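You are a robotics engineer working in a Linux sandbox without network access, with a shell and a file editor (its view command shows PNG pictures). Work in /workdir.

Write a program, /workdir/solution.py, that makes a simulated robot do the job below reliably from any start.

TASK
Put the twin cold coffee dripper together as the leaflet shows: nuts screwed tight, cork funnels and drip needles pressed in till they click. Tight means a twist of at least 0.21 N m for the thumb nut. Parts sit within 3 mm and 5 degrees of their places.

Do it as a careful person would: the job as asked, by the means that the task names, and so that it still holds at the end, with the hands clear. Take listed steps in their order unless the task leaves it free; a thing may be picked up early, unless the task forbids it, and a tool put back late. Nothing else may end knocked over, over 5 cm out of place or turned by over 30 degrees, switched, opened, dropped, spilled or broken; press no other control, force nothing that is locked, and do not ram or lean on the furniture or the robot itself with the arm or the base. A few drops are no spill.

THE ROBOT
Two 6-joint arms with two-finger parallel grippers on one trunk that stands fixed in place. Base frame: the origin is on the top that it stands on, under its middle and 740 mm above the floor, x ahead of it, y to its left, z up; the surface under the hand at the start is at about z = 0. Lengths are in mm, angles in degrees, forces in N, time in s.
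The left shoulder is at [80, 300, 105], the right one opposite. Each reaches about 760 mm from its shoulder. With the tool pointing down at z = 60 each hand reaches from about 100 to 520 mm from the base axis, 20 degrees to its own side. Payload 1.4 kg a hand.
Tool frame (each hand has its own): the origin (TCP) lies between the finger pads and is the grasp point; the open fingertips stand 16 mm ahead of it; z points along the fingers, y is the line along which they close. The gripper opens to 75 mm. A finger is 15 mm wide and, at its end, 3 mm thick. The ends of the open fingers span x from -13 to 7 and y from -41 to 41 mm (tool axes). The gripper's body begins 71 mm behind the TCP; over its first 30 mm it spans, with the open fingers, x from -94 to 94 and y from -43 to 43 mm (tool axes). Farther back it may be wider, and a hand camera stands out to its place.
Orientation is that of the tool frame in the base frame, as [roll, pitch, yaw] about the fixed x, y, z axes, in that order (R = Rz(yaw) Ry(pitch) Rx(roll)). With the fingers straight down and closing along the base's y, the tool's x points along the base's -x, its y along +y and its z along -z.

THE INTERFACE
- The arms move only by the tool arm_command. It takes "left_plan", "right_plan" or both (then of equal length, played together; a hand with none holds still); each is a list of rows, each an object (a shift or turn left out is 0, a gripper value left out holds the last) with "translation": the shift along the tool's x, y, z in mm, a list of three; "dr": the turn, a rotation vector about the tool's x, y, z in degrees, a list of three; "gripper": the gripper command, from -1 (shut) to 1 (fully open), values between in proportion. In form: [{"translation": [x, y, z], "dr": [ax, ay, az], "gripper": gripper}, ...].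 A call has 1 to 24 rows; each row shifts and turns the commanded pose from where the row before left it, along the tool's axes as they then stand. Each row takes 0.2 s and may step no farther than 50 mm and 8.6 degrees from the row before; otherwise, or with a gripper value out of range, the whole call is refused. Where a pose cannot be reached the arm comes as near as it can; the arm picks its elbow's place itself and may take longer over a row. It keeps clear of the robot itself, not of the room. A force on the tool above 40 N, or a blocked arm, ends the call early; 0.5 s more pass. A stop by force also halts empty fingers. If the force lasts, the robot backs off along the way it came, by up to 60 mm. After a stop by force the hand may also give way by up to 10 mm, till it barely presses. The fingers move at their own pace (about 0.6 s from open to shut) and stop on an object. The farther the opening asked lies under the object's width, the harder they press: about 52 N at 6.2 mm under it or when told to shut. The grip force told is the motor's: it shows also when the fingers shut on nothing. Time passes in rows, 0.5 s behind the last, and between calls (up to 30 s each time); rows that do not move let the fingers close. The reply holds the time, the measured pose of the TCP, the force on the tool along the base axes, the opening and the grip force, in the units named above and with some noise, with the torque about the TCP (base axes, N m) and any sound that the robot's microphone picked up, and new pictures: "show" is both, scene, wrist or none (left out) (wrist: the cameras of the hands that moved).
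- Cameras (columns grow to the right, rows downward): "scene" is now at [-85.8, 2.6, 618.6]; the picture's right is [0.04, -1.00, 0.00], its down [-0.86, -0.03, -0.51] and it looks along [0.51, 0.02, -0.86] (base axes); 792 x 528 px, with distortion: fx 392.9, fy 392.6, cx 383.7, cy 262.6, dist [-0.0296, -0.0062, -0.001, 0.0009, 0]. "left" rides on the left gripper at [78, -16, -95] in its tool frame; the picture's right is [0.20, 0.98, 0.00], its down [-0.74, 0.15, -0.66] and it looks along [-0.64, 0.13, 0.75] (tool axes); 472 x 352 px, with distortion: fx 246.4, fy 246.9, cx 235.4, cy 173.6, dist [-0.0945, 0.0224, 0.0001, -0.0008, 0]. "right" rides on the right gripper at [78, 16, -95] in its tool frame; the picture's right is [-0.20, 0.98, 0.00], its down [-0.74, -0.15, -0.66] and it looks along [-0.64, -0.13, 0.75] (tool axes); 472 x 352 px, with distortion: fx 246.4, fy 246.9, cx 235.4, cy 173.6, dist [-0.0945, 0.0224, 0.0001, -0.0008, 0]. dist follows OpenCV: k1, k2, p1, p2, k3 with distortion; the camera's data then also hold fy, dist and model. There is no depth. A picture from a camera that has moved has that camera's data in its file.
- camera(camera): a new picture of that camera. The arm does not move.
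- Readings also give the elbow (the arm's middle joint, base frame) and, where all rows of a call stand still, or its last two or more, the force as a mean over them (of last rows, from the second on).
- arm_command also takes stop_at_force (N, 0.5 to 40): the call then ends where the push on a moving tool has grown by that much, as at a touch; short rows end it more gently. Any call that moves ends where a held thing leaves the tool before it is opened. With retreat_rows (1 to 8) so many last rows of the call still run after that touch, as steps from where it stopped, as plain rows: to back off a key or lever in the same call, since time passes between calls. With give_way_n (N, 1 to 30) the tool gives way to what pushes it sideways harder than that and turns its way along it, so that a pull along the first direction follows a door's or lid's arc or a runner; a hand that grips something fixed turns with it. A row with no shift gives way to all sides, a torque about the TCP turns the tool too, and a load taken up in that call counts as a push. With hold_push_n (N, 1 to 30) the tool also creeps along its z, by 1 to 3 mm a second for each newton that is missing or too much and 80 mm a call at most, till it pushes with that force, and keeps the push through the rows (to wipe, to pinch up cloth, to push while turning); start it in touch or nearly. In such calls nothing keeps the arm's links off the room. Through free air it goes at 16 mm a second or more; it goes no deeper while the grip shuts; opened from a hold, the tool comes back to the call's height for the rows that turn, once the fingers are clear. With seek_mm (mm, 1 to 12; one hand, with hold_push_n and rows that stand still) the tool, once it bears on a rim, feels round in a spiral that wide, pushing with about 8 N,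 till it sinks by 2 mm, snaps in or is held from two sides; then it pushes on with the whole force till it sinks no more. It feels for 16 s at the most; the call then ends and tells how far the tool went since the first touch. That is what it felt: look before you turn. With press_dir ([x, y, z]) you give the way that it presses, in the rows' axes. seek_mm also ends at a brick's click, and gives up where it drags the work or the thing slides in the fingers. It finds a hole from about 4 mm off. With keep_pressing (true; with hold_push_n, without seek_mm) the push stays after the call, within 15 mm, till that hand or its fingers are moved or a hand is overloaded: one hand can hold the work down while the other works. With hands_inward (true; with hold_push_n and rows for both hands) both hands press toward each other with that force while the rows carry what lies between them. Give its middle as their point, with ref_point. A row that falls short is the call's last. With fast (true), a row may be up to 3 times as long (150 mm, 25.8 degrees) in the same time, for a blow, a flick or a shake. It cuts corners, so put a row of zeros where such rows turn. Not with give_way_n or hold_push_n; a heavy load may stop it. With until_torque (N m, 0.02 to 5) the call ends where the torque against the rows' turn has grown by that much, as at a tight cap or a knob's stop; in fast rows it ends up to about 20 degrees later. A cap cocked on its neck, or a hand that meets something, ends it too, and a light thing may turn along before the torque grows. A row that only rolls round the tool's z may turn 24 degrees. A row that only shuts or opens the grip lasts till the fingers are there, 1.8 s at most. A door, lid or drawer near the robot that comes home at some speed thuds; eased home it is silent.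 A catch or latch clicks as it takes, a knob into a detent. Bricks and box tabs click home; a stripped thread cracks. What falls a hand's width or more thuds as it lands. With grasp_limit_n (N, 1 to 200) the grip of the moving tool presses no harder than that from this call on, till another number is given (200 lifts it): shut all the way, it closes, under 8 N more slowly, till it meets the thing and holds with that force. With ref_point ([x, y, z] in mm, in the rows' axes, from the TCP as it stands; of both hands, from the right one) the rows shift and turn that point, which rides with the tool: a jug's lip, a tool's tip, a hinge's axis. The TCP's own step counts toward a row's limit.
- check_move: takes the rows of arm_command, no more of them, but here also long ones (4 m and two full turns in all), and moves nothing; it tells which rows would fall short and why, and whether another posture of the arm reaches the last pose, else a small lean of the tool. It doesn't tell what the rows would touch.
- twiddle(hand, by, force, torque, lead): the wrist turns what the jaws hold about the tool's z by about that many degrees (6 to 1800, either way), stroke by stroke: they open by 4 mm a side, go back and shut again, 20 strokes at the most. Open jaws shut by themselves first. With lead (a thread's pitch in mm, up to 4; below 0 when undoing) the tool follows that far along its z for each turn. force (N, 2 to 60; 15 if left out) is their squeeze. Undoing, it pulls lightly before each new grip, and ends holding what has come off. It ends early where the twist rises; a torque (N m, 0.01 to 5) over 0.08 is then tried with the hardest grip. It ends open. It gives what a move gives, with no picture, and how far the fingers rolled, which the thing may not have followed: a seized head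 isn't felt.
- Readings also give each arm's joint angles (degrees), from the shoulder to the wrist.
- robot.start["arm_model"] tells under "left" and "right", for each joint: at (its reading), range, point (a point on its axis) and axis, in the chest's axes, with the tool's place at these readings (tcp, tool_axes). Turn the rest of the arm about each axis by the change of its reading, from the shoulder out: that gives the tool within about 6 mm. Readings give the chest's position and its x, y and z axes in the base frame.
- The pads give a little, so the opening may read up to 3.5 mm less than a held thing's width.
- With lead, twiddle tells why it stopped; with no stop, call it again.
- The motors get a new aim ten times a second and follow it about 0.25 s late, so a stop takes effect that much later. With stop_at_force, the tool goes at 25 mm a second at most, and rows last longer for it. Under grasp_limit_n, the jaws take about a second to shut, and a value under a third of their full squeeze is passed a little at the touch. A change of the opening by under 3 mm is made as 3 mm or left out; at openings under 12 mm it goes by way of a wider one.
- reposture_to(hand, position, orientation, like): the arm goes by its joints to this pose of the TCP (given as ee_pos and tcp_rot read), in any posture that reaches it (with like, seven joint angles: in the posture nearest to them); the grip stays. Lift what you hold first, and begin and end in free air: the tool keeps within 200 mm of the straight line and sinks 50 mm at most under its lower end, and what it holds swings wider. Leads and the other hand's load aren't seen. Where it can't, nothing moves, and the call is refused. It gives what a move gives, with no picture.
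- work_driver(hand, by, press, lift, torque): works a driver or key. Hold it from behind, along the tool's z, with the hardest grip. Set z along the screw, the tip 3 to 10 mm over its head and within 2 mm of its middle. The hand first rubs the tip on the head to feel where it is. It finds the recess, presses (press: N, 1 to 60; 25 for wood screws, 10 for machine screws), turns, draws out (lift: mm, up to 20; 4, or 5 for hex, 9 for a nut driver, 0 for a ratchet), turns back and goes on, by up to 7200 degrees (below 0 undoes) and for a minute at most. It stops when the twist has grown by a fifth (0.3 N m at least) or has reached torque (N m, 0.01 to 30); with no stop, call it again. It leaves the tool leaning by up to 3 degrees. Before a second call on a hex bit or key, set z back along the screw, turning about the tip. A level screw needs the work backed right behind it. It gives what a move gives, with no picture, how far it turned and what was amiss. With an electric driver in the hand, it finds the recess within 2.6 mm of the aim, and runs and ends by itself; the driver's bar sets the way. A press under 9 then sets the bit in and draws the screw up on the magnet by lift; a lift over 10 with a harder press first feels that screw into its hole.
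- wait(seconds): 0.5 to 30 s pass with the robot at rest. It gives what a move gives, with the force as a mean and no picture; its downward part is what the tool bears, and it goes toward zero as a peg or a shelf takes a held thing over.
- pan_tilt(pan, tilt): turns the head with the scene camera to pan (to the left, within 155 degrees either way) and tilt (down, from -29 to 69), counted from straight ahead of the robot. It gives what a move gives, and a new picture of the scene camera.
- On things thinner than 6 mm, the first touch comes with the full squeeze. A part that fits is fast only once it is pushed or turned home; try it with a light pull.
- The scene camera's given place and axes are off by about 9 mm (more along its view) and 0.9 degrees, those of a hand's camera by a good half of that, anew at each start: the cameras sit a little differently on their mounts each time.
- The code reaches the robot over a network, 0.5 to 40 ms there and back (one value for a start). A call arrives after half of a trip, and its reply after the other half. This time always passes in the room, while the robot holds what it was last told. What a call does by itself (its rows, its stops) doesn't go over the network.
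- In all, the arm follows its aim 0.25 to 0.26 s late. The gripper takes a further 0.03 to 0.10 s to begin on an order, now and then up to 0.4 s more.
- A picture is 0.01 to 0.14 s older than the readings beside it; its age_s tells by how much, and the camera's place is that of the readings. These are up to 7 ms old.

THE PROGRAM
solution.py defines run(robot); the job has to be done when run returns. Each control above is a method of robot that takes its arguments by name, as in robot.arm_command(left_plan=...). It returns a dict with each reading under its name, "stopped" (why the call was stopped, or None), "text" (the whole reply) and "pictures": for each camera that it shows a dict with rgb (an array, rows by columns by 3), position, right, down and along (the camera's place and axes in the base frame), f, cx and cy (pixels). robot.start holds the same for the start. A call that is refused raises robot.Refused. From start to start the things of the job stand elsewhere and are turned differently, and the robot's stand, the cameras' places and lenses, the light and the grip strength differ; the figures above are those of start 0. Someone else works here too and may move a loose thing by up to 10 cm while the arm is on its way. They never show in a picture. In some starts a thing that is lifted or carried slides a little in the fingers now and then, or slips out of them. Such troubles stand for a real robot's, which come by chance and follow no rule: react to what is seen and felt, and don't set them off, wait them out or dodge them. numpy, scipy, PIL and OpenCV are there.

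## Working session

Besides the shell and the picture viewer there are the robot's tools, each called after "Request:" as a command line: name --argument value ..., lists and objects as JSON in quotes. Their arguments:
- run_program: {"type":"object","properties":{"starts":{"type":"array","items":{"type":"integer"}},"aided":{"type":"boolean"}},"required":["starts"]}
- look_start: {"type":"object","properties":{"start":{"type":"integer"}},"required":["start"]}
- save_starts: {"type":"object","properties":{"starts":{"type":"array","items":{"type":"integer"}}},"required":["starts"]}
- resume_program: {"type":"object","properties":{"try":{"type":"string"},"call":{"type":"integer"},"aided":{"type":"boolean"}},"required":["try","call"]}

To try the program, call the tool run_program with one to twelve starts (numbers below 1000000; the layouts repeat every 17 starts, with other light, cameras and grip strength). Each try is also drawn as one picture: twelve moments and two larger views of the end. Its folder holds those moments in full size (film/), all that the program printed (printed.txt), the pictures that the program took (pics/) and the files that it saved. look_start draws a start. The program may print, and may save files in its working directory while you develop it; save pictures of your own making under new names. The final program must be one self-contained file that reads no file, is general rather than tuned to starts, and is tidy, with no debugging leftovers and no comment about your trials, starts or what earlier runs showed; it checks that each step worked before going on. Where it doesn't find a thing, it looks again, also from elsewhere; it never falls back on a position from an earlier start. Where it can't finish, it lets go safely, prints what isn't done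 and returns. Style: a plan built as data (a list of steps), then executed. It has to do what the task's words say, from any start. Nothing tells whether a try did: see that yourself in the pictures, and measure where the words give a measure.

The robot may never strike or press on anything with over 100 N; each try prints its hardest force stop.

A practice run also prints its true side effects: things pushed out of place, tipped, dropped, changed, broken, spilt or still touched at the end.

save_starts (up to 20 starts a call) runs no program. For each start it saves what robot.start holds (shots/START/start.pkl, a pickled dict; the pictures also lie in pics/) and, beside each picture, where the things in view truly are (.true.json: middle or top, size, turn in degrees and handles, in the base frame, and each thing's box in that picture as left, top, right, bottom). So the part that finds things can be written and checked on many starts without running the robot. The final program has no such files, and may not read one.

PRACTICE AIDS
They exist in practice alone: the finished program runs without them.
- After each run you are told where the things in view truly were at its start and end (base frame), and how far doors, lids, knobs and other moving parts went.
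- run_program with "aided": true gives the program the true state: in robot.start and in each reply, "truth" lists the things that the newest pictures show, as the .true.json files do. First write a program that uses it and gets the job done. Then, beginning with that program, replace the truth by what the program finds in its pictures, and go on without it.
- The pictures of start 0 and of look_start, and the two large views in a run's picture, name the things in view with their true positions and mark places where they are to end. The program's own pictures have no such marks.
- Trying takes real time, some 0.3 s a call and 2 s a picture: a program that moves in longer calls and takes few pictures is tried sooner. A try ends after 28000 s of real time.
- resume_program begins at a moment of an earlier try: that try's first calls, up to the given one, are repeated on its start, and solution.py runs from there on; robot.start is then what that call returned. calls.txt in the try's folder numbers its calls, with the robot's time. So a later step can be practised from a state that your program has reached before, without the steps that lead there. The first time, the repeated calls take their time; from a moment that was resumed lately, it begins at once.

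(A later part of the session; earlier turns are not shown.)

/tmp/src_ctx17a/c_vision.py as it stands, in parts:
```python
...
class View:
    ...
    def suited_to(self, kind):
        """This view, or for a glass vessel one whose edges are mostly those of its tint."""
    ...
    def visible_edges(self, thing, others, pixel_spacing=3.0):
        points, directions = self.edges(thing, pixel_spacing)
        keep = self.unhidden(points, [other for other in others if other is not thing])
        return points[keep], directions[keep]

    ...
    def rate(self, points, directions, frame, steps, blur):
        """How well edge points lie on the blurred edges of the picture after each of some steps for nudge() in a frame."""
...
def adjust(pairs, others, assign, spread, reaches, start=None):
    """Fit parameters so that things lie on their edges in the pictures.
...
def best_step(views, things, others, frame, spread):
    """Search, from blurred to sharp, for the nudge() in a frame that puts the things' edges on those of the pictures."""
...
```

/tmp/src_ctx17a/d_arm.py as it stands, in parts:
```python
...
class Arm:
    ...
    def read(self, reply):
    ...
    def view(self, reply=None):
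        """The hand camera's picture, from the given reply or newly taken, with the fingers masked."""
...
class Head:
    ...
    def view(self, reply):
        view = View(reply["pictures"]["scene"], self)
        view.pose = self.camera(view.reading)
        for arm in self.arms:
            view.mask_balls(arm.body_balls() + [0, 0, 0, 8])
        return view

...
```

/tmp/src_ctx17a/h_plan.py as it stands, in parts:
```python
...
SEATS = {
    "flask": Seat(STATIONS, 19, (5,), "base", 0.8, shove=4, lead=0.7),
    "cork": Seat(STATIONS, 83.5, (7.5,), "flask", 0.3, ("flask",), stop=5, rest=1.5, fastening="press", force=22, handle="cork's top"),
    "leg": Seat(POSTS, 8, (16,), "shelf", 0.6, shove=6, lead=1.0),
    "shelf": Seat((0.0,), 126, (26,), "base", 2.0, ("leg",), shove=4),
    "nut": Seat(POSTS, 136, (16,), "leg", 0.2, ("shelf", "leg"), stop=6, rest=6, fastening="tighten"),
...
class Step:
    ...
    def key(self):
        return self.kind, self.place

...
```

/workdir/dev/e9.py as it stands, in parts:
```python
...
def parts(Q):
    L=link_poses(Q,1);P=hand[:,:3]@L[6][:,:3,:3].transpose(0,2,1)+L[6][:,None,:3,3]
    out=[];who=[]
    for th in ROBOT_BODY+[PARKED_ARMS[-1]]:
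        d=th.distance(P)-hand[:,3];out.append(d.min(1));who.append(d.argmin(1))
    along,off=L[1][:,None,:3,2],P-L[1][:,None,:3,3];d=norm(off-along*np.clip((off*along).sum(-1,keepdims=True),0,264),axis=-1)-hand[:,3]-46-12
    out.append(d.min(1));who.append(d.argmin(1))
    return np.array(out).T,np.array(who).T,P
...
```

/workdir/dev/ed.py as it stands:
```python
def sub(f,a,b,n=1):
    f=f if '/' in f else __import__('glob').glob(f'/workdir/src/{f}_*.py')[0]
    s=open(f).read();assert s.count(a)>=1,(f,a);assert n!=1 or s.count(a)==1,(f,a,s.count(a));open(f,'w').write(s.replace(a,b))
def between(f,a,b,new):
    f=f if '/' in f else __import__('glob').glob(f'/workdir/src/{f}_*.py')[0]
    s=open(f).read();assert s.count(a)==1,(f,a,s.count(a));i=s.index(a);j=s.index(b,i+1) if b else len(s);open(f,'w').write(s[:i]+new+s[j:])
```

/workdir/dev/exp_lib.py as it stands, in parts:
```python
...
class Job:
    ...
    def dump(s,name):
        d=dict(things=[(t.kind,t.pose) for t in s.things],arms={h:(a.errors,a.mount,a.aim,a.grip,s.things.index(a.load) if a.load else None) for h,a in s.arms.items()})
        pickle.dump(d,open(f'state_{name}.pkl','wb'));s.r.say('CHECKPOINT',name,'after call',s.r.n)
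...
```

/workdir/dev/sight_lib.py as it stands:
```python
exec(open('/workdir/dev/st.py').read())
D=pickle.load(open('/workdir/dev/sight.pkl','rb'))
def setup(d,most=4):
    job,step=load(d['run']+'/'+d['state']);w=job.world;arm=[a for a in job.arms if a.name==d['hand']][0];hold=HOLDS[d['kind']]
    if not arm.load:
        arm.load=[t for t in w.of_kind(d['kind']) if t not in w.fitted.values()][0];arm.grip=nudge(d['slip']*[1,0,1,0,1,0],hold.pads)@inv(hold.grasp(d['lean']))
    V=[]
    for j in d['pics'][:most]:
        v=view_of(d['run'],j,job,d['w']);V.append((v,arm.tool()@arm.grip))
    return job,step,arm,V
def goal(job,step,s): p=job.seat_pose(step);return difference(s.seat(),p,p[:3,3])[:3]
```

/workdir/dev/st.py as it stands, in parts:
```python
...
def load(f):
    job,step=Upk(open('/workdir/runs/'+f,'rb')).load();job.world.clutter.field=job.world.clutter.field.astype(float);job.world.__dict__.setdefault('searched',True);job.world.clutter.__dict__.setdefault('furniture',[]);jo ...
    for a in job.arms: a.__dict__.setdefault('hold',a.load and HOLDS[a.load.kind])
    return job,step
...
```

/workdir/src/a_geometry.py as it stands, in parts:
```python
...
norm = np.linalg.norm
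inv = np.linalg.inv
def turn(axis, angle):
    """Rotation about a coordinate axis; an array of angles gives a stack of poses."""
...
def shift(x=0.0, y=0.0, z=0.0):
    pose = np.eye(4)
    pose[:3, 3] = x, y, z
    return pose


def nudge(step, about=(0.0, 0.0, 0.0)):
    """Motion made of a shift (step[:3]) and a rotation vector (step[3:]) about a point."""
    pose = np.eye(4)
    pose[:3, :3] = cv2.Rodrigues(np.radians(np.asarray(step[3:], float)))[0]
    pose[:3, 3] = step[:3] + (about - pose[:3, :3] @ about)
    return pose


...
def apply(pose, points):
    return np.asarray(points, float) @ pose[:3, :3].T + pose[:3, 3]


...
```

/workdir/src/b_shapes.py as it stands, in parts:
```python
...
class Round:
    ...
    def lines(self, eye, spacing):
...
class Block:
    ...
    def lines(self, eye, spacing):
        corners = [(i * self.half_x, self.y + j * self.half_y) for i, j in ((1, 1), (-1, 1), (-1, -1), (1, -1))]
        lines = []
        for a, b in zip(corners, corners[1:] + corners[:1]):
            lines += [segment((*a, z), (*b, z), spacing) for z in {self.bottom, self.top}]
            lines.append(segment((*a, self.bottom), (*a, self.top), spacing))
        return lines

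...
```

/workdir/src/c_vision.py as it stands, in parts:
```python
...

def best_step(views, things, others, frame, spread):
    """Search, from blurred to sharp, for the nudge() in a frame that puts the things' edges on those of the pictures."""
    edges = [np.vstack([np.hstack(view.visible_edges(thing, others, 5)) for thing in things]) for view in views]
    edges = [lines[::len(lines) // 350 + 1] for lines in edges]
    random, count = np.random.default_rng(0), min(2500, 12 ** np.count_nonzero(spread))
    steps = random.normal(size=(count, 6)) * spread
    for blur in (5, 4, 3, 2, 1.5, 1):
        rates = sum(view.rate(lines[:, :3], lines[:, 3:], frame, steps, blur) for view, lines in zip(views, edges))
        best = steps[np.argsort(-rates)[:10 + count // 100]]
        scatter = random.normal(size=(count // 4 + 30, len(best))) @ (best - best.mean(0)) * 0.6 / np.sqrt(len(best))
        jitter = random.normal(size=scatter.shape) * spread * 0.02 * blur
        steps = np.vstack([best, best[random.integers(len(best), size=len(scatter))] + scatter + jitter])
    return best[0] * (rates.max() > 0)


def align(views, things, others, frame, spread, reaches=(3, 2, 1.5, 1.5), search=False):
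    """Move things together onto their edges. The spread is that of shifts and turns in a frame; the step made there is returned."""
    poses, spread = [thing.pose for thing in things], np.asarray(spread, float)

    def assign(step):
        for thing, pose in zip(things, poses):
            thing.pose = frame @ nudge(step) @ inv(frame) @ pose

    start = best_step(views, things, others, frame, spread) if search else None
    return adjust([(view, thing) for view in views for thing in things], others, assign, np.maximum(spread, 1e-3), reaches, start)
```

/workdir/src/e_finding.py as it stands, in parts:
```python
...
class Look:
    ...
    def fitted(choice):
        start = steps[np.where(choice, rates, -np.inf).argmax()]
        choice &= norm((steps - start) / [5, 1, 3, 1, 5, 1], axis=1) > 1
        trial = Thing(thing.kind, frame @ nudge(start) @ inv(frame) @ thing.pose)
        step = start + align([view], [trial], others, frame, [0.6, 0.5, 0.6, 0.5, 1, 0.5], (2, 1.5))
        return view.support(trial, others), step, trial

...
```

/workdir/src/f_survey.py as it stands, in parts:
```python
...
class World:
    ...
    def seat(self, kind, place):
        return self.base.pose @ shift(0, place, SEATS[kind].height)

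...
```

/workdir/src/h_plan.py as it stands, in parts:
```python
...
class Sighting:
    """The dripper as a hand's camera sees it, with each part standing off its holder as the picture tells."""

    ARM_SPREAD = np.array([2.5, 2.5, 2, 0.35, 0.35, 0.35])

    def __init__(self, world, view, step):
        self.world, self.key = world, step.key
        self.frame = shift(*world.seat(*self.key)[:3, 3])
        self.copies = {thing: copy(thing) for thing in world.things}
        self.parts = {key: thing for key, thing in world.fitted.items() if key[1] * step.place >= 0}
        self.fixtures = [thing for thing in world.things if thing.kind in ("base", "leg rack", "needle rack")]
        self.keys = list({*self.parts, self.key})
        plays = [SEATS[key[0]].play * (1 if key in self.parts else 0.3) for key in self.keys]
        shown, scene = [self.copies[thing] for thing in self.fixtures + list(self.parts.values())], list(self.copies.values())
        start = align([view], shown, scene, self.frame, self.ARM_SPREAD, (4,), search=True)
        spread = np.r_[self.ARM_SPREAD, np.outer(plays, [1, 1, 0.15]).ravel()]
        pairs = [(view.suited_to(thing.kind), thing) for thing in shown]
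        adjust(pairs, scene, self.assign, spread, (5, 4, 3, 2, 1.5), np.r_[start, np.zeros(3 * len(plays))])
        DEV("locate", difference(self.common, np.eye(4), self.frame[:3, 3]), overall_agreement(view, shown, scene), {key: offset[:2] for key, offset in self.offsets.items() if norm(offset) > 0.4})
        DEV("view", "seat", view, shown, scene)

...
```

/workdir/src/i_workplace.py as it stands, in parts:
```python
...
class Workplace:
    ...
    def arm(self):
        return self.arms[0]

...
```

```bash
cd /workdir; cat dev/st.py; cat > dev/sight_eval.py <<'EOF'
import sys,time
exec(open('/workdir/dev/sight_lib.py').read())
def best_step2(views, things, others, frame, spread, pull):
    edges = [np.vstack([np.hstack(view.visible_edges(thing, others, 5)) for thing in things]) for view in views]
    edges = [lines[::len(lines) // 350 + 1] for lines in edges]
    random, count = np.random.default_rng(0), min(2500, 12 ** np.count_nonzero(spread))
    steps = random.normal(size=(count, 6)) * spread
    for blur in (5, 4, 3, 2, 1.5, 1):
        rates = sum(view.rate(lines[:, :3], lines[:, 3:], frame, steps, blur) for view, lines in zip(views, edges))
        rates = rates*(1-pull*((steps/np.maximum(spread,1e-9))**2).sum(1)) if rates.max()>0 else rates
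        best = steps[np.argsort(-rates)[:10 + count // 100]]
        scatter = random.normal(size=(count // 4 + 30, len(best))) @ (best - best.mean(0)) * 0.6 / np.sqrt(len(best))
        jitter = random.normal(size=scatter.shape) * spread * 0.02 * blur
        steps = np.vstack([best, best[random.integers(len(best), size=len(scatter))] + scatter + jitter])
    return best[0] * (rates.max() > 0)
class S2(Sighting):
    def __init__(self, world, views, step, spread0, pull, tight=1.0, start=None):
        self.world, self.key = world, step.key
        self.frame = shift(*world.seat(*self.key)[:3, 3])
        self.copies = {thing: copy(thing) for thing in world.things}
        self.parts = {key: thing for key, thing in world.fitted.items() if key[1] * step.place >= 0}
        self.fixtures = [thing for thing in world.things if thing.kind in ("base", "leg rack", "needle rack")]
        self.keys = list({*self.parts, self.key})
        plays = [SEATS[key[0]].play * (1 if key in self.parts else 0.3) for key in self.keys]
        shown, scene = [self.copies[thing] for thing in self.fixtures + list(self.parts.values())], list(self.copies.values())
        spread = np.r_[spread0*tight, np.outer(plays, [1, 1, 0.15]).ravel()]
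        pairs = [(view.suited_to(thing.kind), thing) for view in views for thing in shown]
        if start is None:
            poses=[t.pose for t in shown]
            def assign(step):
                for thing, pose in zip(shown, poses): thing.pose = self.frame @ nudge(step) @ inv(self.frame) @ pose
            s=best_step2(views,shown,scene,self.frame,spread0,pull)
            s=adjust([(v,t) for v in views for t in shown],scene,assign,spread0*tight,(4,),s)
            start=np.r_[s, np.zeros(3 * len(plays))]
        self.values=adjust(pairs, scene, self.assign, spread, (5, 4, 3, 2, 1.5), start)
A0=np.array([2.5, 2.5, 2, 0.35, 0.35, 0.35]);A1=np.array([1.8,1.8,1.1,0.3,0.3,0.3])
if __name__=='__main__' and len(sys.argv)>2:
    part=int(sys.argv[1]);out=[]
    S=[d for d in D if d['kind'] in('tank','needle','lid') and 'true' in d and d['run']>='058'][part::2]
    for d in S:
        try: job,step,arm,V=setup(d,3)
        except Exception as e: print('skip',d['run'],e);continue
        R={};prev={}
        for i,(v,lp) in enumerate(V):
            arm.load.pose=lp
            w=job.world
            for name,f in dict(base=lambda:S2(w,[v],step,A0,0),pull=lambda:S2(w,[v],step,A1,0.01),tight=lambda:S2(w,[v],step,A1,0.01,0.4),
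                  joint=lambda:S2(w,[V[0][0],v] if i else [v],step,A1,0.01,0.4),prev=lambda:S2(w,[v],step,A1,0.01,0.4,prev.get('prev'))).items():
                if i==0 and name in('joint','prev'): R[name,i]=R['tight',0];prev[name]=prev['tight'];continue
                s=f();prev[name]=s.values;R[name,i]=goal(job,step,s)
        out.append((d,R));pickle.dump(out,open(f'/tmp/se_{sys.argv[2]}_{part}.pkl','wb'))
    print('done',len(out))
EOF
export OMP_NUM_THREADS=1 OPENBLAS_NUM_THREADS=1; (timeout 560 python3 dev/sight_eval.py 0 a & timeout 560 python3 dev/sight_eval.py 1 a; wait); python3 - <<'EOF'
import pickle
print([len(pickle.load(open(f'/tmp/se_a_{p}.pkl','rb'))) for p in (0,1)])
EOF
```

```text
exec(open('/workdir/dev/inhand_data.py').read().split("if __name__")[0])
def load(f):
    job,step=Upk(open('/workdir/runs/'+f,'rb')).load();job.world.clutter.field=job.world.clutter.field.astype(float);job.world.__dict__.setdefault('searched',True);job.world.clutter.__dict__.setdefault('furniture',[]);job.__dict__.setdefault('slides',[]);job.world.__dict__.setdefault('lost_kinds',set());job.world.__dict__.setdefault('surveyed',{t.kind:t.pose for t in job.world.first_seen})
    for a in job.arms: a.__dict__.setdefault('hold',a.load and HOLDS[a.load.kind])
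    return job,step
def states(run): return sorted([f.split('runs/')[1] for f in glob.glob(f'/workdir/runs/{run}/state_*.pkl')],key=lambda f:int(f.split('_')[-1][:-4]))
RUNS=[f'039_start{k}' for k in (1,3,4,6,7)]+[f'043_start{k}' for k in (0,2,5,8,9,10,11,12,13,14,15,16)]
def view_of(run,jpg,job,opening=46.):
    png=original('/workdir/runs/'+run,jpg);p=picture(png);arm=next(a for a in job.arms if a.name in png)
    told=shift(*p['position']);told[:3,:3]=Rotation.from_matrix(np.c_[p['right'],p['down'],p['along']]).as_matrix()
    nominal=np.diag([1.0,arm.side,1.0,1.0])@CAMERA_MOUNT@np.diag([arm.side,1.0,1.0,1.0])
    arm.joints=inverse_kinematics(told@inv(nominal),arm.side,np.inf);arm.opening=opening
    return arm.view({'pictures':{arm.name:p}})
done 70
done 71
[71, 70]
```

```bash
cd /workdir; cat > dev/sight_rep.py <<'EOF'
import sys
exec(open('/workdir/dev/st.py').read())
O=sum([pickle.load(open(f'/tmp/se_{sys.argv[1]}_{p}.pkl','rb')) for p in (0,1)],[])
names=list(dict.fromkeys(n for d,R in O for n,i in R))
for k in('tank','needle','lid'):
  for lab,idx in(('first',(0,)),('later',(1,2))):
    for n in names:
        E=np.array([apply(turn(Z,-d['head']),d['true']-R[n,i]) for d,R in O if d['kind']==k for i in idx if (n,i) in R])
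        if not len(E): continue
        m=np.median(E,0);e=norm((E-m)[:,:2],axis=1)
        print(f'{k:7s}{lab:6s}{n:7s}',len(E),'med',m.round(2),'sd',E.std(0).round(2),'mad',(1.48*np.median(abs(E-m),0)).round(2),'>3mm',(e>3).sum(),'>5',(e>5).sum(),'z>2',(abs(E-m)[:,2]>2).sum())
EOF
python3 dev/sight_rep.py a
```

```text
tank   first base    48 med [ 0.65 -0.35  0.18] sd [1.84 1.15 0.99] mad [1.03 1.15 0.57] >3mm 5 >5 2 z>2 2
tank   first pull    48 med [ 0.72 -0.35  0.15] sd [1.62 1.1  0.59] mad [0.99 1.12 0.56] >3mm 3 >5 1 z>2 0
tank   first tight   48 med [ 0.76 -0.38  0.11] sd [1.61 1.09 0.64] mad [1.24 1.05 0.85] >3mm 3 >5 1 z>2 0
tank   first joint   48 med [ 0.76 -0.38  0.11] sd [1.61 1.09 0.64] mad [1.24 1.05 0.85] >3mm 3 >5 1 z>2 0
tank   first prev    48 med [ 0.76 -0.38  0.11] sd [1.61 1.09 0.64] mad [1.24 1.05 0.85] >3mm 3 >5 1 z>2 0
tank   later base    51 med [ 0.83 -0.22 -0.05] sd [1.82 0.9  0.88] mad [0.99 0.54 0.77] >3mm 4 >5 2 z>2 2
tank   later pull    51 med [ 0.84 -0.23  0.03] sd [1.48 0.9  0.61] mad [0.94 0.59 0.66] >3mm 3 >5 1 z>2 0
tank   later tight   51 med [ 0.63 -0.23  0.05] sd [1.49 0.89 0.58] mad [1.16 0.67 0.58] >3mm 4 >5 1 z>2 0
tank   later joint   51 med [ 0.75 -0.28  0.18] sd [1.51 0.9  0.58] mad [1.09 0.78 0.65] >3mm 4 >5 1 z>2 0
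tank   later prev    51 med [ 0.89 -0.2   0.11] sd [1.62 0.77 0.69] mad [1.32 0.66 0.74] >3mm 3 >5 1 z>2 1
needle first base    45 med [ 2.56 -0.23  0.02] sd [2.17 1.39 0.9 ] mad [1.51 0.95 0.82] >3mm 10 >5 1 z>2 2
needle first pull    45 med [ 2.22 -0.33  0.14] sd [2.11 1.39 0.83] mad [1.1  0.97 0.72] >3mm 9 >5 1 z>2 2
needle first tight   45 med [ 1.91 -0.45  0.28] sd [2.13 1.4  0.79] mad [1.17 1.02 0.69] >3mm 9 >5 3 z>2 2
needle first joint   45 med [ 1.91 -0.45  0.28] sd [2.13 1.4  0.79] mad [1.17 1.02 0.69] >3mm 9 >5 3 z>2 2
needle first prev    45 med [ 1.91 -0.45  0.28] sd [2.13 1.4  0.79] mad [1.17 1.02 0.69] >3mm 9 >5 3 z>2 2
needle later base    52 med [ 1.41 -0.23  0.47] sd [2.21 0.95 1.  ] mad [1.71 0.74 0.97] >3mm 10 >5 2 z>2 2
needle later pull    52 med [ 1.64 -0.11  0.36] sd [2.34 0.99 0.87] mad [1.61 0.72 0.61] >3mm 11 >5 3 z>2 1
needle later tight   52 med [ 1.67 -0.17  0.37] sd [2.14 1.08 0.82] mad [1.36 0.71 0.47] >3mm 9 >5 1 z>2 1
needle later joint   52 med [ 2.05 -0.15  0.35] sd [2.06 1.14 0.81] mad [1.77 0.71 0.52] >3mm 7 >5 1 z>2 1
needle later prev    52 med [ 1.64 -0.17  0.34] sd [2.17 1.14 0.81] mad [1.56 0.75 0.48] >3mm 11 >5 2 z>2 1
lid    first base    48 med [-0.66 -0.31  0.35] sd [1.44 0.84 1.14] mad [1.04 0.71 1.16] >3mm 2 >5 1 z>2 6
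lid    first pull    48 med [-0.55 -0.29  0.28] sd [1.4  0.83 1.11] mad [0.83 0.71 1.14] >3mm 2 >5 1 z>2 6
lid    first tight   48 med [-0.28 -0.27  0.25] sd [1.44 0.83 1.07] mad [0.96 0.67 1.08] >3mm 1 >5 1 z>2 6
lid    first joint   48 med [-0.28 -0.27  0.25] sd [1.44 0.83 1.07] mad [0.96 0.67 1.08] >3mm 1 >5 1 z>2 6
lid    first prev    48 med [-0.28 -0.27  0.25] sd [1.44 0.83 1.07] mad [0.96 0.67 1.08] >3mm 1 >5 1 z>2 6
lid    later base    48 med [-0.71 -0.31 -0.19] sd [1.14 0.58 1.09] mad [0.54 0.53 0.97] >3mm 1 >5 1 z>2 4
lid    later pull    48 med [-0.51 -0.3  -0.19] sd [1.2  0.57 1.07] mad [0.62 0.58 0.99] >3mm 1 >5 1 z>2 3
lid    later tight   48 med [-0.56 -0.29 -0.17] sd [1.17 0.58 1.05] mad [0.63 0.53 0.88] >3mm 1 >5 1 z>2 3
lid    later joint   48 med [-0.56 -0.33 -0.15] sd [1.28 0.61 1.07] mad [0.83 0.54 0.98] >3mm 1 >5 1 z>2 4
lid    later prev    48 med [-0.54 -0.24 -0.17] sd [1.21 0.6  1.07] mad [0.66 0.54 0.99] >3mm 1 >5 1 z>2 4
```

```bash
cd /workdir; cat >> dev/sight_rep.py <<'EOF'
if len(sys.argv)>2:
  for d,R in O:
    Rm=lambda v:apply(turn(Z,-d['head']),v).round(1)
    if max(norm((d['true']-v)[:2]) for v in R.values())>5 or max(norm(R['base',i]-R['base',0]) for n,i in R)>3.5:
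        print(d['run'],d['kind'],d['hand'],'npics',len(d['pics']),'true',Rm(d['true']),'off',d['off'])
        for n in ('base','pull','tight','joint'): print('     ',n,*[Rm(R[n,i]) for i in range(3) if (n,i) in R])
EOF
python3 dev/sight_rep.py a x | tail -n +31
```

```text
058_start58 tank left npics 3 true [-0.8 -0.3  0.2] off [-0.44  7.98 -0.6 ]
      base [0. 0. 0.] [-1.7  3.7 -0.2] [-0.3 -0.1 -0.2]
      pull [0. 0. 0.] [-1.4  3.5 -0. ] [-0.1 -0.2 -0. ]
      tight [0. 0. 0.] [-0.7  3.3  0. ] [-0.1 -0.2 -0. ]
      joint [0. 0. 0.] [-0.7  3.3  0. ] [-0.1 -0.2 -0. ]
058_start61 needle left npics 2 true [2.3 1.4 0.2] off [ 4.37 -1.48 -0.7 ]
      base [-0.8  0.2  1.2] [ 2.3  1.5 -0.4]
      pull [-0.2  0.3  0.8] [-2.1  0.4  1. ]
      tight [0.7 0.5 0.2] [-1.5  0.5  0.8]
      joint [0.7 0.5 0.2] [-0.8  0.5  0.7]
058_start66 needle left npics 5 true [ 4.   1.  -0.5] off [  -0.31 -101.28   70.6 ]
      base [-2.9 -0.1  0.4] [-1.8  0.3 -0.2] [-2.3  0.8 -0.1]
      pull [-2.6 -0.   0.2] [-1.8  0.3 -0.2] [-2.3  0.9 -0.2]
      tight [-2.4  0.1  0.1] [-1.6  0.4 -0.3] [-2.   1.  -0.2]
      joint [-2.4  0.1  0.1] [-1.8  0.3 -0.2] [-1.8  0.9 -0.3]
058_start66 lid left npics 2 true [7.5 1.9 0.6] off [ 2.7  -1.34 -0.3 ]
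      base [0.6 3.5 0.2] [1.6 3.2 0.2]
      pull [0.6 3.5 0.2] [1.2 3.1 0.3]
      tight [0.7 3.5 0.1] [1.4 3.2 0.2]
      joint [0.7 3.5 0.1] [0.9 3.3 0.3]
060_start68 tank right npics 2 true [-1.1  2.2 -0.1] off [-2.67 -2.02 -0.1 ]
      base [ 0.1 -0.4 -2.4] [-2.9  1.6 -1.2]
      pull [-2.5  0.6 -0.6] [-3.   1.6 -1.2]
      tight [-3.   0.9 -0.2] [-3.4  1.6 -0.9]
      joint [-3.   0.9 -0.2] [-3.3  1.6 -0.9]
060_start72 tank left npics 2 true [-2.3  0.7 -0.1] off [2.61 9.86 0.1 ]
      base [-8.3 -0.7  4.7] [-1.6 -1.4  0.5]
      pull [-1.1 -1.9  0. ] [-1.6 -1.4  0.4]
      tight [-1.2 -1.9  0.1] [-1.3 -1.4  0.3]
      joint [-1.2 -1.9  0.1] [-1.5 -1.6  0.3]
060_start72 needle left npics 2 true [9.7 2.7 1.2] off [  4.9 -84.8  66.1]
      base [-2.4  2.6 -0.1] [ 5.7  3.2 -0.2]
      pull [-2.2  2.6 -0.1] [-0.8  1.   0. ]
      tight [-2.4  2.6 -0.1] [-0.5  1.1 -0.2]
      joint [-2.4  2.6 -0.1] [-0.8  1.1 -0.3]
060_start75 needle left npics 3 true [0.5 1.5 0.1] off [ -7.28 -94.4   72.1 ]
      base [-2.   0.   0.6] [ 1.8  1.  -1.1] [-0.3  0.6 -0.5]
      pull [-1.6  0.1  0.4] [-0.5  0.3 -0.3] [-0.4  0.6 -0.4]
      tight [-1.2  0.2  0.1] [-0.4  0.4 -0.3] [-0.3  0.7 -0.4]
      joint [-1.2  0.2  0.1] [-0.5  0.4 -0.3] [-0.2  0.6 -0.4]
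065_start77 tank left npics 3 true [-0.7  1.7  0.1] off [1.97 5.52 0.3 ]
      base [-1.2  1.9  0.1] [5.3 1.7 3.7] [-1.2  1.9  0.5]
      pull [-1.1  1.9 -0. ] [-1.5  1.7  0.3] [-1.1  2.   0.3]
      tight [-1.1  1.9 -0.2] [-1.5  1.6  0.3] [-0.9  1.9 -0. ]
      joint [-1.1  1.9 -0.2] [-1.1  1.8 -0.5] [-0.9  1.9 -0.2]
065_start78 needle left npics 2 true [5.9 0.7 0.8] off [ 12.67 -92.06  72.6 ]
      base [-0.4  0.8  0.4] [ 4.4  1.7 -0.8]
      pull [-0.1  0.8  0.2] [-0.8  1.7  0.2]
      tight [0.3 0.9 0.1] [-0.6  1.8  0.2]
      joint [0.3 0.9 0.1] [-0.7  1.7  0.2]
065_start81 tank left npics 2 true [-1.5  1.1 -1.1] off [-1.68  8.56 -0.6 ]
      base [ 0.1  2.3 -1.5] [-2.   0.1  0.2]
      pull [-0.9  2.1 -0.8] [-1.9  0.1  0.1]
      tight [-1.8  1.9 -0.2] [-1.8  0.1  0.1]
      joint [-1.8  1.9 -0.2] [-1.8  0.1  0.1]
065_start82 needle left npics 2 true [3.4 1.4 0.2] off [   1.5  -108.26   71.2 ]
      base [-2.4  2.2  0.4] [-1.2  1.  -0.3]
      pull [-2.3  2.3  0.3] [-1.2  1.  -0.3]
      tight [-2.   2.3  0.1] [-1.3  1.1 -0.2]
      joint [-2.   2.3  0.1] [-1.2  1.2 -0.2]
065_start84 needle left npics 4 true [6.1 2.9 0.4] off [ -11.42 -102.37   71.7 ]
      base [-0.3  1.5  1. ] [0.8 3.4 0.7] [0.5 2.9 0.1]
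      pull [-0.1  1.6  0.9] [0.8 3.4 0.7] [0.5 2.9 0.1]
      tight [0.7 1.8 0.4] [1.2 3.5 0.5] [0.7 2.9 0.1]
      joint [0.7 1.8 0.4] [1.5 3.5 0.4] [ 1.4  2.8 -0.1]
065_start87 tank left npics 2 true [ 8.3  0.5 -0.7] off [ -0.85 -10.11  -0.5 ]
      base [-0.5  0.8  1.1] [-0.2  0.6  0.7]
      pull [-0.2  0.8  0.9] [-0.2  0.6  0.6]
      tight [0.4 0.8 0.5] [0.1 0.7 0.3]
      joint [0.4 0.8 0.5] [0.1 0.7 0.3]
065_start87 needle left npics 2 true [4.8 2.6 0.1] off [  -5.95 -104.35   73.6 ]
      base [-0.3  3.1  1.1] [-0.1  2.1  1.4]
      pull [0.3 3.2 0.8] [-0.   2.1  1.3]
      tight [1.2 3.4 0.2] [0.6 2.3 1.1]
      joint [1.2 3.4 0.2] [0.4 2.3 1.1]
058_start59 needle left npics 7 true [1.6 0.  2.4] off [   4.53 -100.44   71.6 ]
      base [-1.2  2.   0.4] [-1.1  1.   1.1] [ 5.2  3.5 -1.7]
      pull [-0.9  2.   0.3] [-1.  1.  1.] [-0.8  1.4  0.7]
      tight [-0.5  2.1  0.1] [-0.5  1.2  0.8] [-0.4  1.6  0.5]
      joint [-0.5  2.1  0.1] [-0.8  1.2  0.9] [-0.7  1.6  0.5]
058_start60 tank left npics 2 true [ 1.9  0.4 -0. ] off [-4.74 -4.65 -0.5 ]
      base [-0.6 -0.2 -0.2] [3.3 0.7 2.4]
      pull [-1.  -0.3  0.1] [-0.2 -0.1 -0.5]
      tight [-1.3 -0.3  0.3] [-0.6 -0.2  0. ]
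      joint [-1.3 -0.3  0.3] [-0.8 -0.2  0.1]
058_start61 needle left npics 2 true [6.7 1.5 1.1] off [ -0.16 -97.49  75.6 ]
      base [0.6 0.7 0.8] [ 6.2  1.8 -0.8]
      pull [1.2 0.9 0.5] [0.  2.2 0.7]
      tight [1.8 1.  0.2] [0.5 2.3 0.6]
      joint [1.8 1.  0.2] [0.7 2.2 0.5]
058_start63 needle left npics 2 true [ 4.5 -0.2  0.1] off [10.75  4.4  -1.3 ]
      base [-1.4 -0.1  1.5] [-0.8 -0.6  1.1]
      pull [-0.6  0.1  1.1] [-0.7 -0.6  1.1]
      tight [0.8 0.4 0.3] [-0.1 -0.6  0.9]
      joint [0.8 0.4 0.3] [-0.1 -0.4  0.8]
060_start71 needle left npics 2 true [ 4.6  1.6 -0.6] off [-4.85 10.78 -3.7 ]
      base [-1.5 -0.2 -0.6] [ 0.9  0.5 -0.6]
      pull [-1.7 -0.2 -0.5] [ 0.8  0.5 -0.6]
      tight [-2.2 -0.3 -0.3] [ 0.6  0.5 -0.5]
      joint [-2.2 -0.3 -0.3] [ 0.2  0.4 -0.4]
060_start72 needle left npics 3 true [ 1.9  1.5 -0.6] off [ 0.47 12.21 -2.4 ]
      base [-1.4 -2.6 -0.5] [ 6.3  0.7 -2.1] [ 4.3  0.6 -2.3]
      pull [-1.5 -2.6 -0.4] [ 1.6 -1.  -1.2] [ 3.5  0.3 -2.1]
      tight [-2.  -2.6 -0.2] [-0.3 -1.5 -0.8] [-0.3 -1.  -1.3]
      joint [-2.  -2.6 -0.2] [-1.3 -1.9 -0.6] [-1.9 -1.7 -0.9]
065_start80 tank left npics 2 true [1.3 2.5 0.5] off [ 3.89  1.87 -0.2 ]
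      base [1.  5.4 0.1] [-1.5  3.   0.8]
      pull [0.2 3.9 0.2] [-0.2  3.2  0.8]
      tight [0.4 4.  0.1] [0.1 3.2 0.4]
      joint [0.4 4.  0.1] [0.2 3.2 0.5]
```

```bash
cd /workdir; cat > /tmp/e1.py <<'EOF'
exec(open('/workdir/dev/ed.py').read())
sub('c','''def best_step(views, things, others, frame, spread):
    """Search, from blurred to sharp, for the nudge() in a frame that puts the things' edges on those of the pictures."""
''','''def best_step(views, things, others, frame, spread, caution=0.0):
    """Search, from blurred to sharp, for the nudge() in a frame that puts the things' edges on those of the pictures.

    With caution, a step as long as the spread has to match better than none by that share.
    """
''')
sub('c','''        best = steps[np.argsort(-rates)[:10 + count // 100]]
''','''        rates = rates - caution * np.abs(rates) * ((steps / np.maximum(spread, 1e-9)) ** 2).sum(1)
        best = steps[np.argsort(-rates)[:10 + count // 100]]
''')
sub('c','''reaches=(3, 2, 1.5, 1.5), search=False):''','''reaches=(3, 2, 1.5, 1.5), search=False, caution=0.0):''')
sub('c','''best_step(views, things, others, frame, spread) if search''','''best_step(views, things, others, frame, spread, caution) if search''')
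sub('h','ARM_SPREAD = np.array([2.5, 2.5, 2, 0.35, 0.35, 0.35])','ARM_SPREAD = np.array([1.9, 1.9, 1.2, 0.3, 0.3, 0.3])')
sub('h','self.ARM_SPREAD, (4,), search=True)','self.ARM_SPREAD, (4,), search=True, caution=0.01)')
EOF
python3 /tmp/e1.py; grep -n "best_step" src/*; grep -n -B12 -A12 "TROUBLE" runs/065_start84/log.txt | cut -c1-220 | head -80
```

```text
src/c_vision.py:255:def best_step(views, things, others, frame, spread, caution=0.0):
src/c_vision.py:282:    start = best_step(views, things, others, frame, spread, caution) if search else None
1408-take lid [468.25 144.38   0.  ] left 41.53 39.0 60.0 to [360.87 217.56 272.  ] 0.0
1409-route 2 [ -40.1    26.49   74.07   75.23  -38.8  -106.28]
1410-  #500 arm_command left t=1029.0 real=4.9 rows=18 F=[-0.3, 1.4, 0.3] w=74.9 
1411-review lid [468.25 144.38   0.  ] [-0.66 -0.35  0.  ] 0.75
1412-   pic v171_approach.jpg
1413-  #501 arm_command left t=1031.3 real=7.7 rows=8 F=[-6.6, -7.4, 11.6] w=74.9 
1414-review lid [467.59 144.03   0.  ] [0.2  2.47 0.  ] 0.72
1415-pinpoint [ 0.56  0.71 -0.74]
1416-   pic v172_look.jpg
1417-   truth lid [476.0, 147.0, 8.0] [0.0, 16.0] tilt 0 yaw 161.0 | believed-true [-7.65  0.21] -0.7 tilt 0.0
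1418-  #502 arm_command left t=1032.8 real=7.0 rows=3 F=[-4.7, -11.8, 21.7] w=74.6 
1419-settle [ -8.05 -27.88  54.46] [-4.7, -11.8, 21.7]
1420:TROUBLE fit the right lid the left hand has come down on something
1421-  #503 reposture_to left t=1033.5 real=4.7 rows=0 F=[1.1, -3.5, 1.6] w=74.9 
1422-  #504 arm_command left t=1034.9 real=6.5 rows=4 F=[0.3, -3.6, 3.4] w=74.9 
1423-  #505 arm_command left t=1036.4 real=6.7 rows=5 F=[0.4, -0.7, -0.6] w=74.9 
1424-STEP fit the right lid state_505.pkl sim 1036.4 real 1763
1425-take lid [467.79 146.5    0.  ] left 31.0 36.0 70.0 to [360.87 217.56 272.  ] 0.0
1426-route 2 [ -36.93   32.24   64.24   83.17  -34.42 -114.01]
1427-  #506 arm_command left t=1042.3 real=6.5 rows=24 F=[-0.9, 1.4, -5.3] w=74.9 
1428-  #507 arm_command left t=1046.2 real=4.5 rows=17 F=[-1.7, 1.6, -1.8] w=74.9 
1429-review lid [467.79 146.5    0.  ] [ 0.61 -0.17  0.  ] 0.74
1430-   pic v173_approach.jpg
1431-  #508 arm_command left t=1048.5 real=3.2 rows=8 F=[-1.1, -0.2, 0.7] w=74.9 
1432-review lid [468.4  146.33   0.  ] [-0.29  1.11  0.  ] 0.67
```

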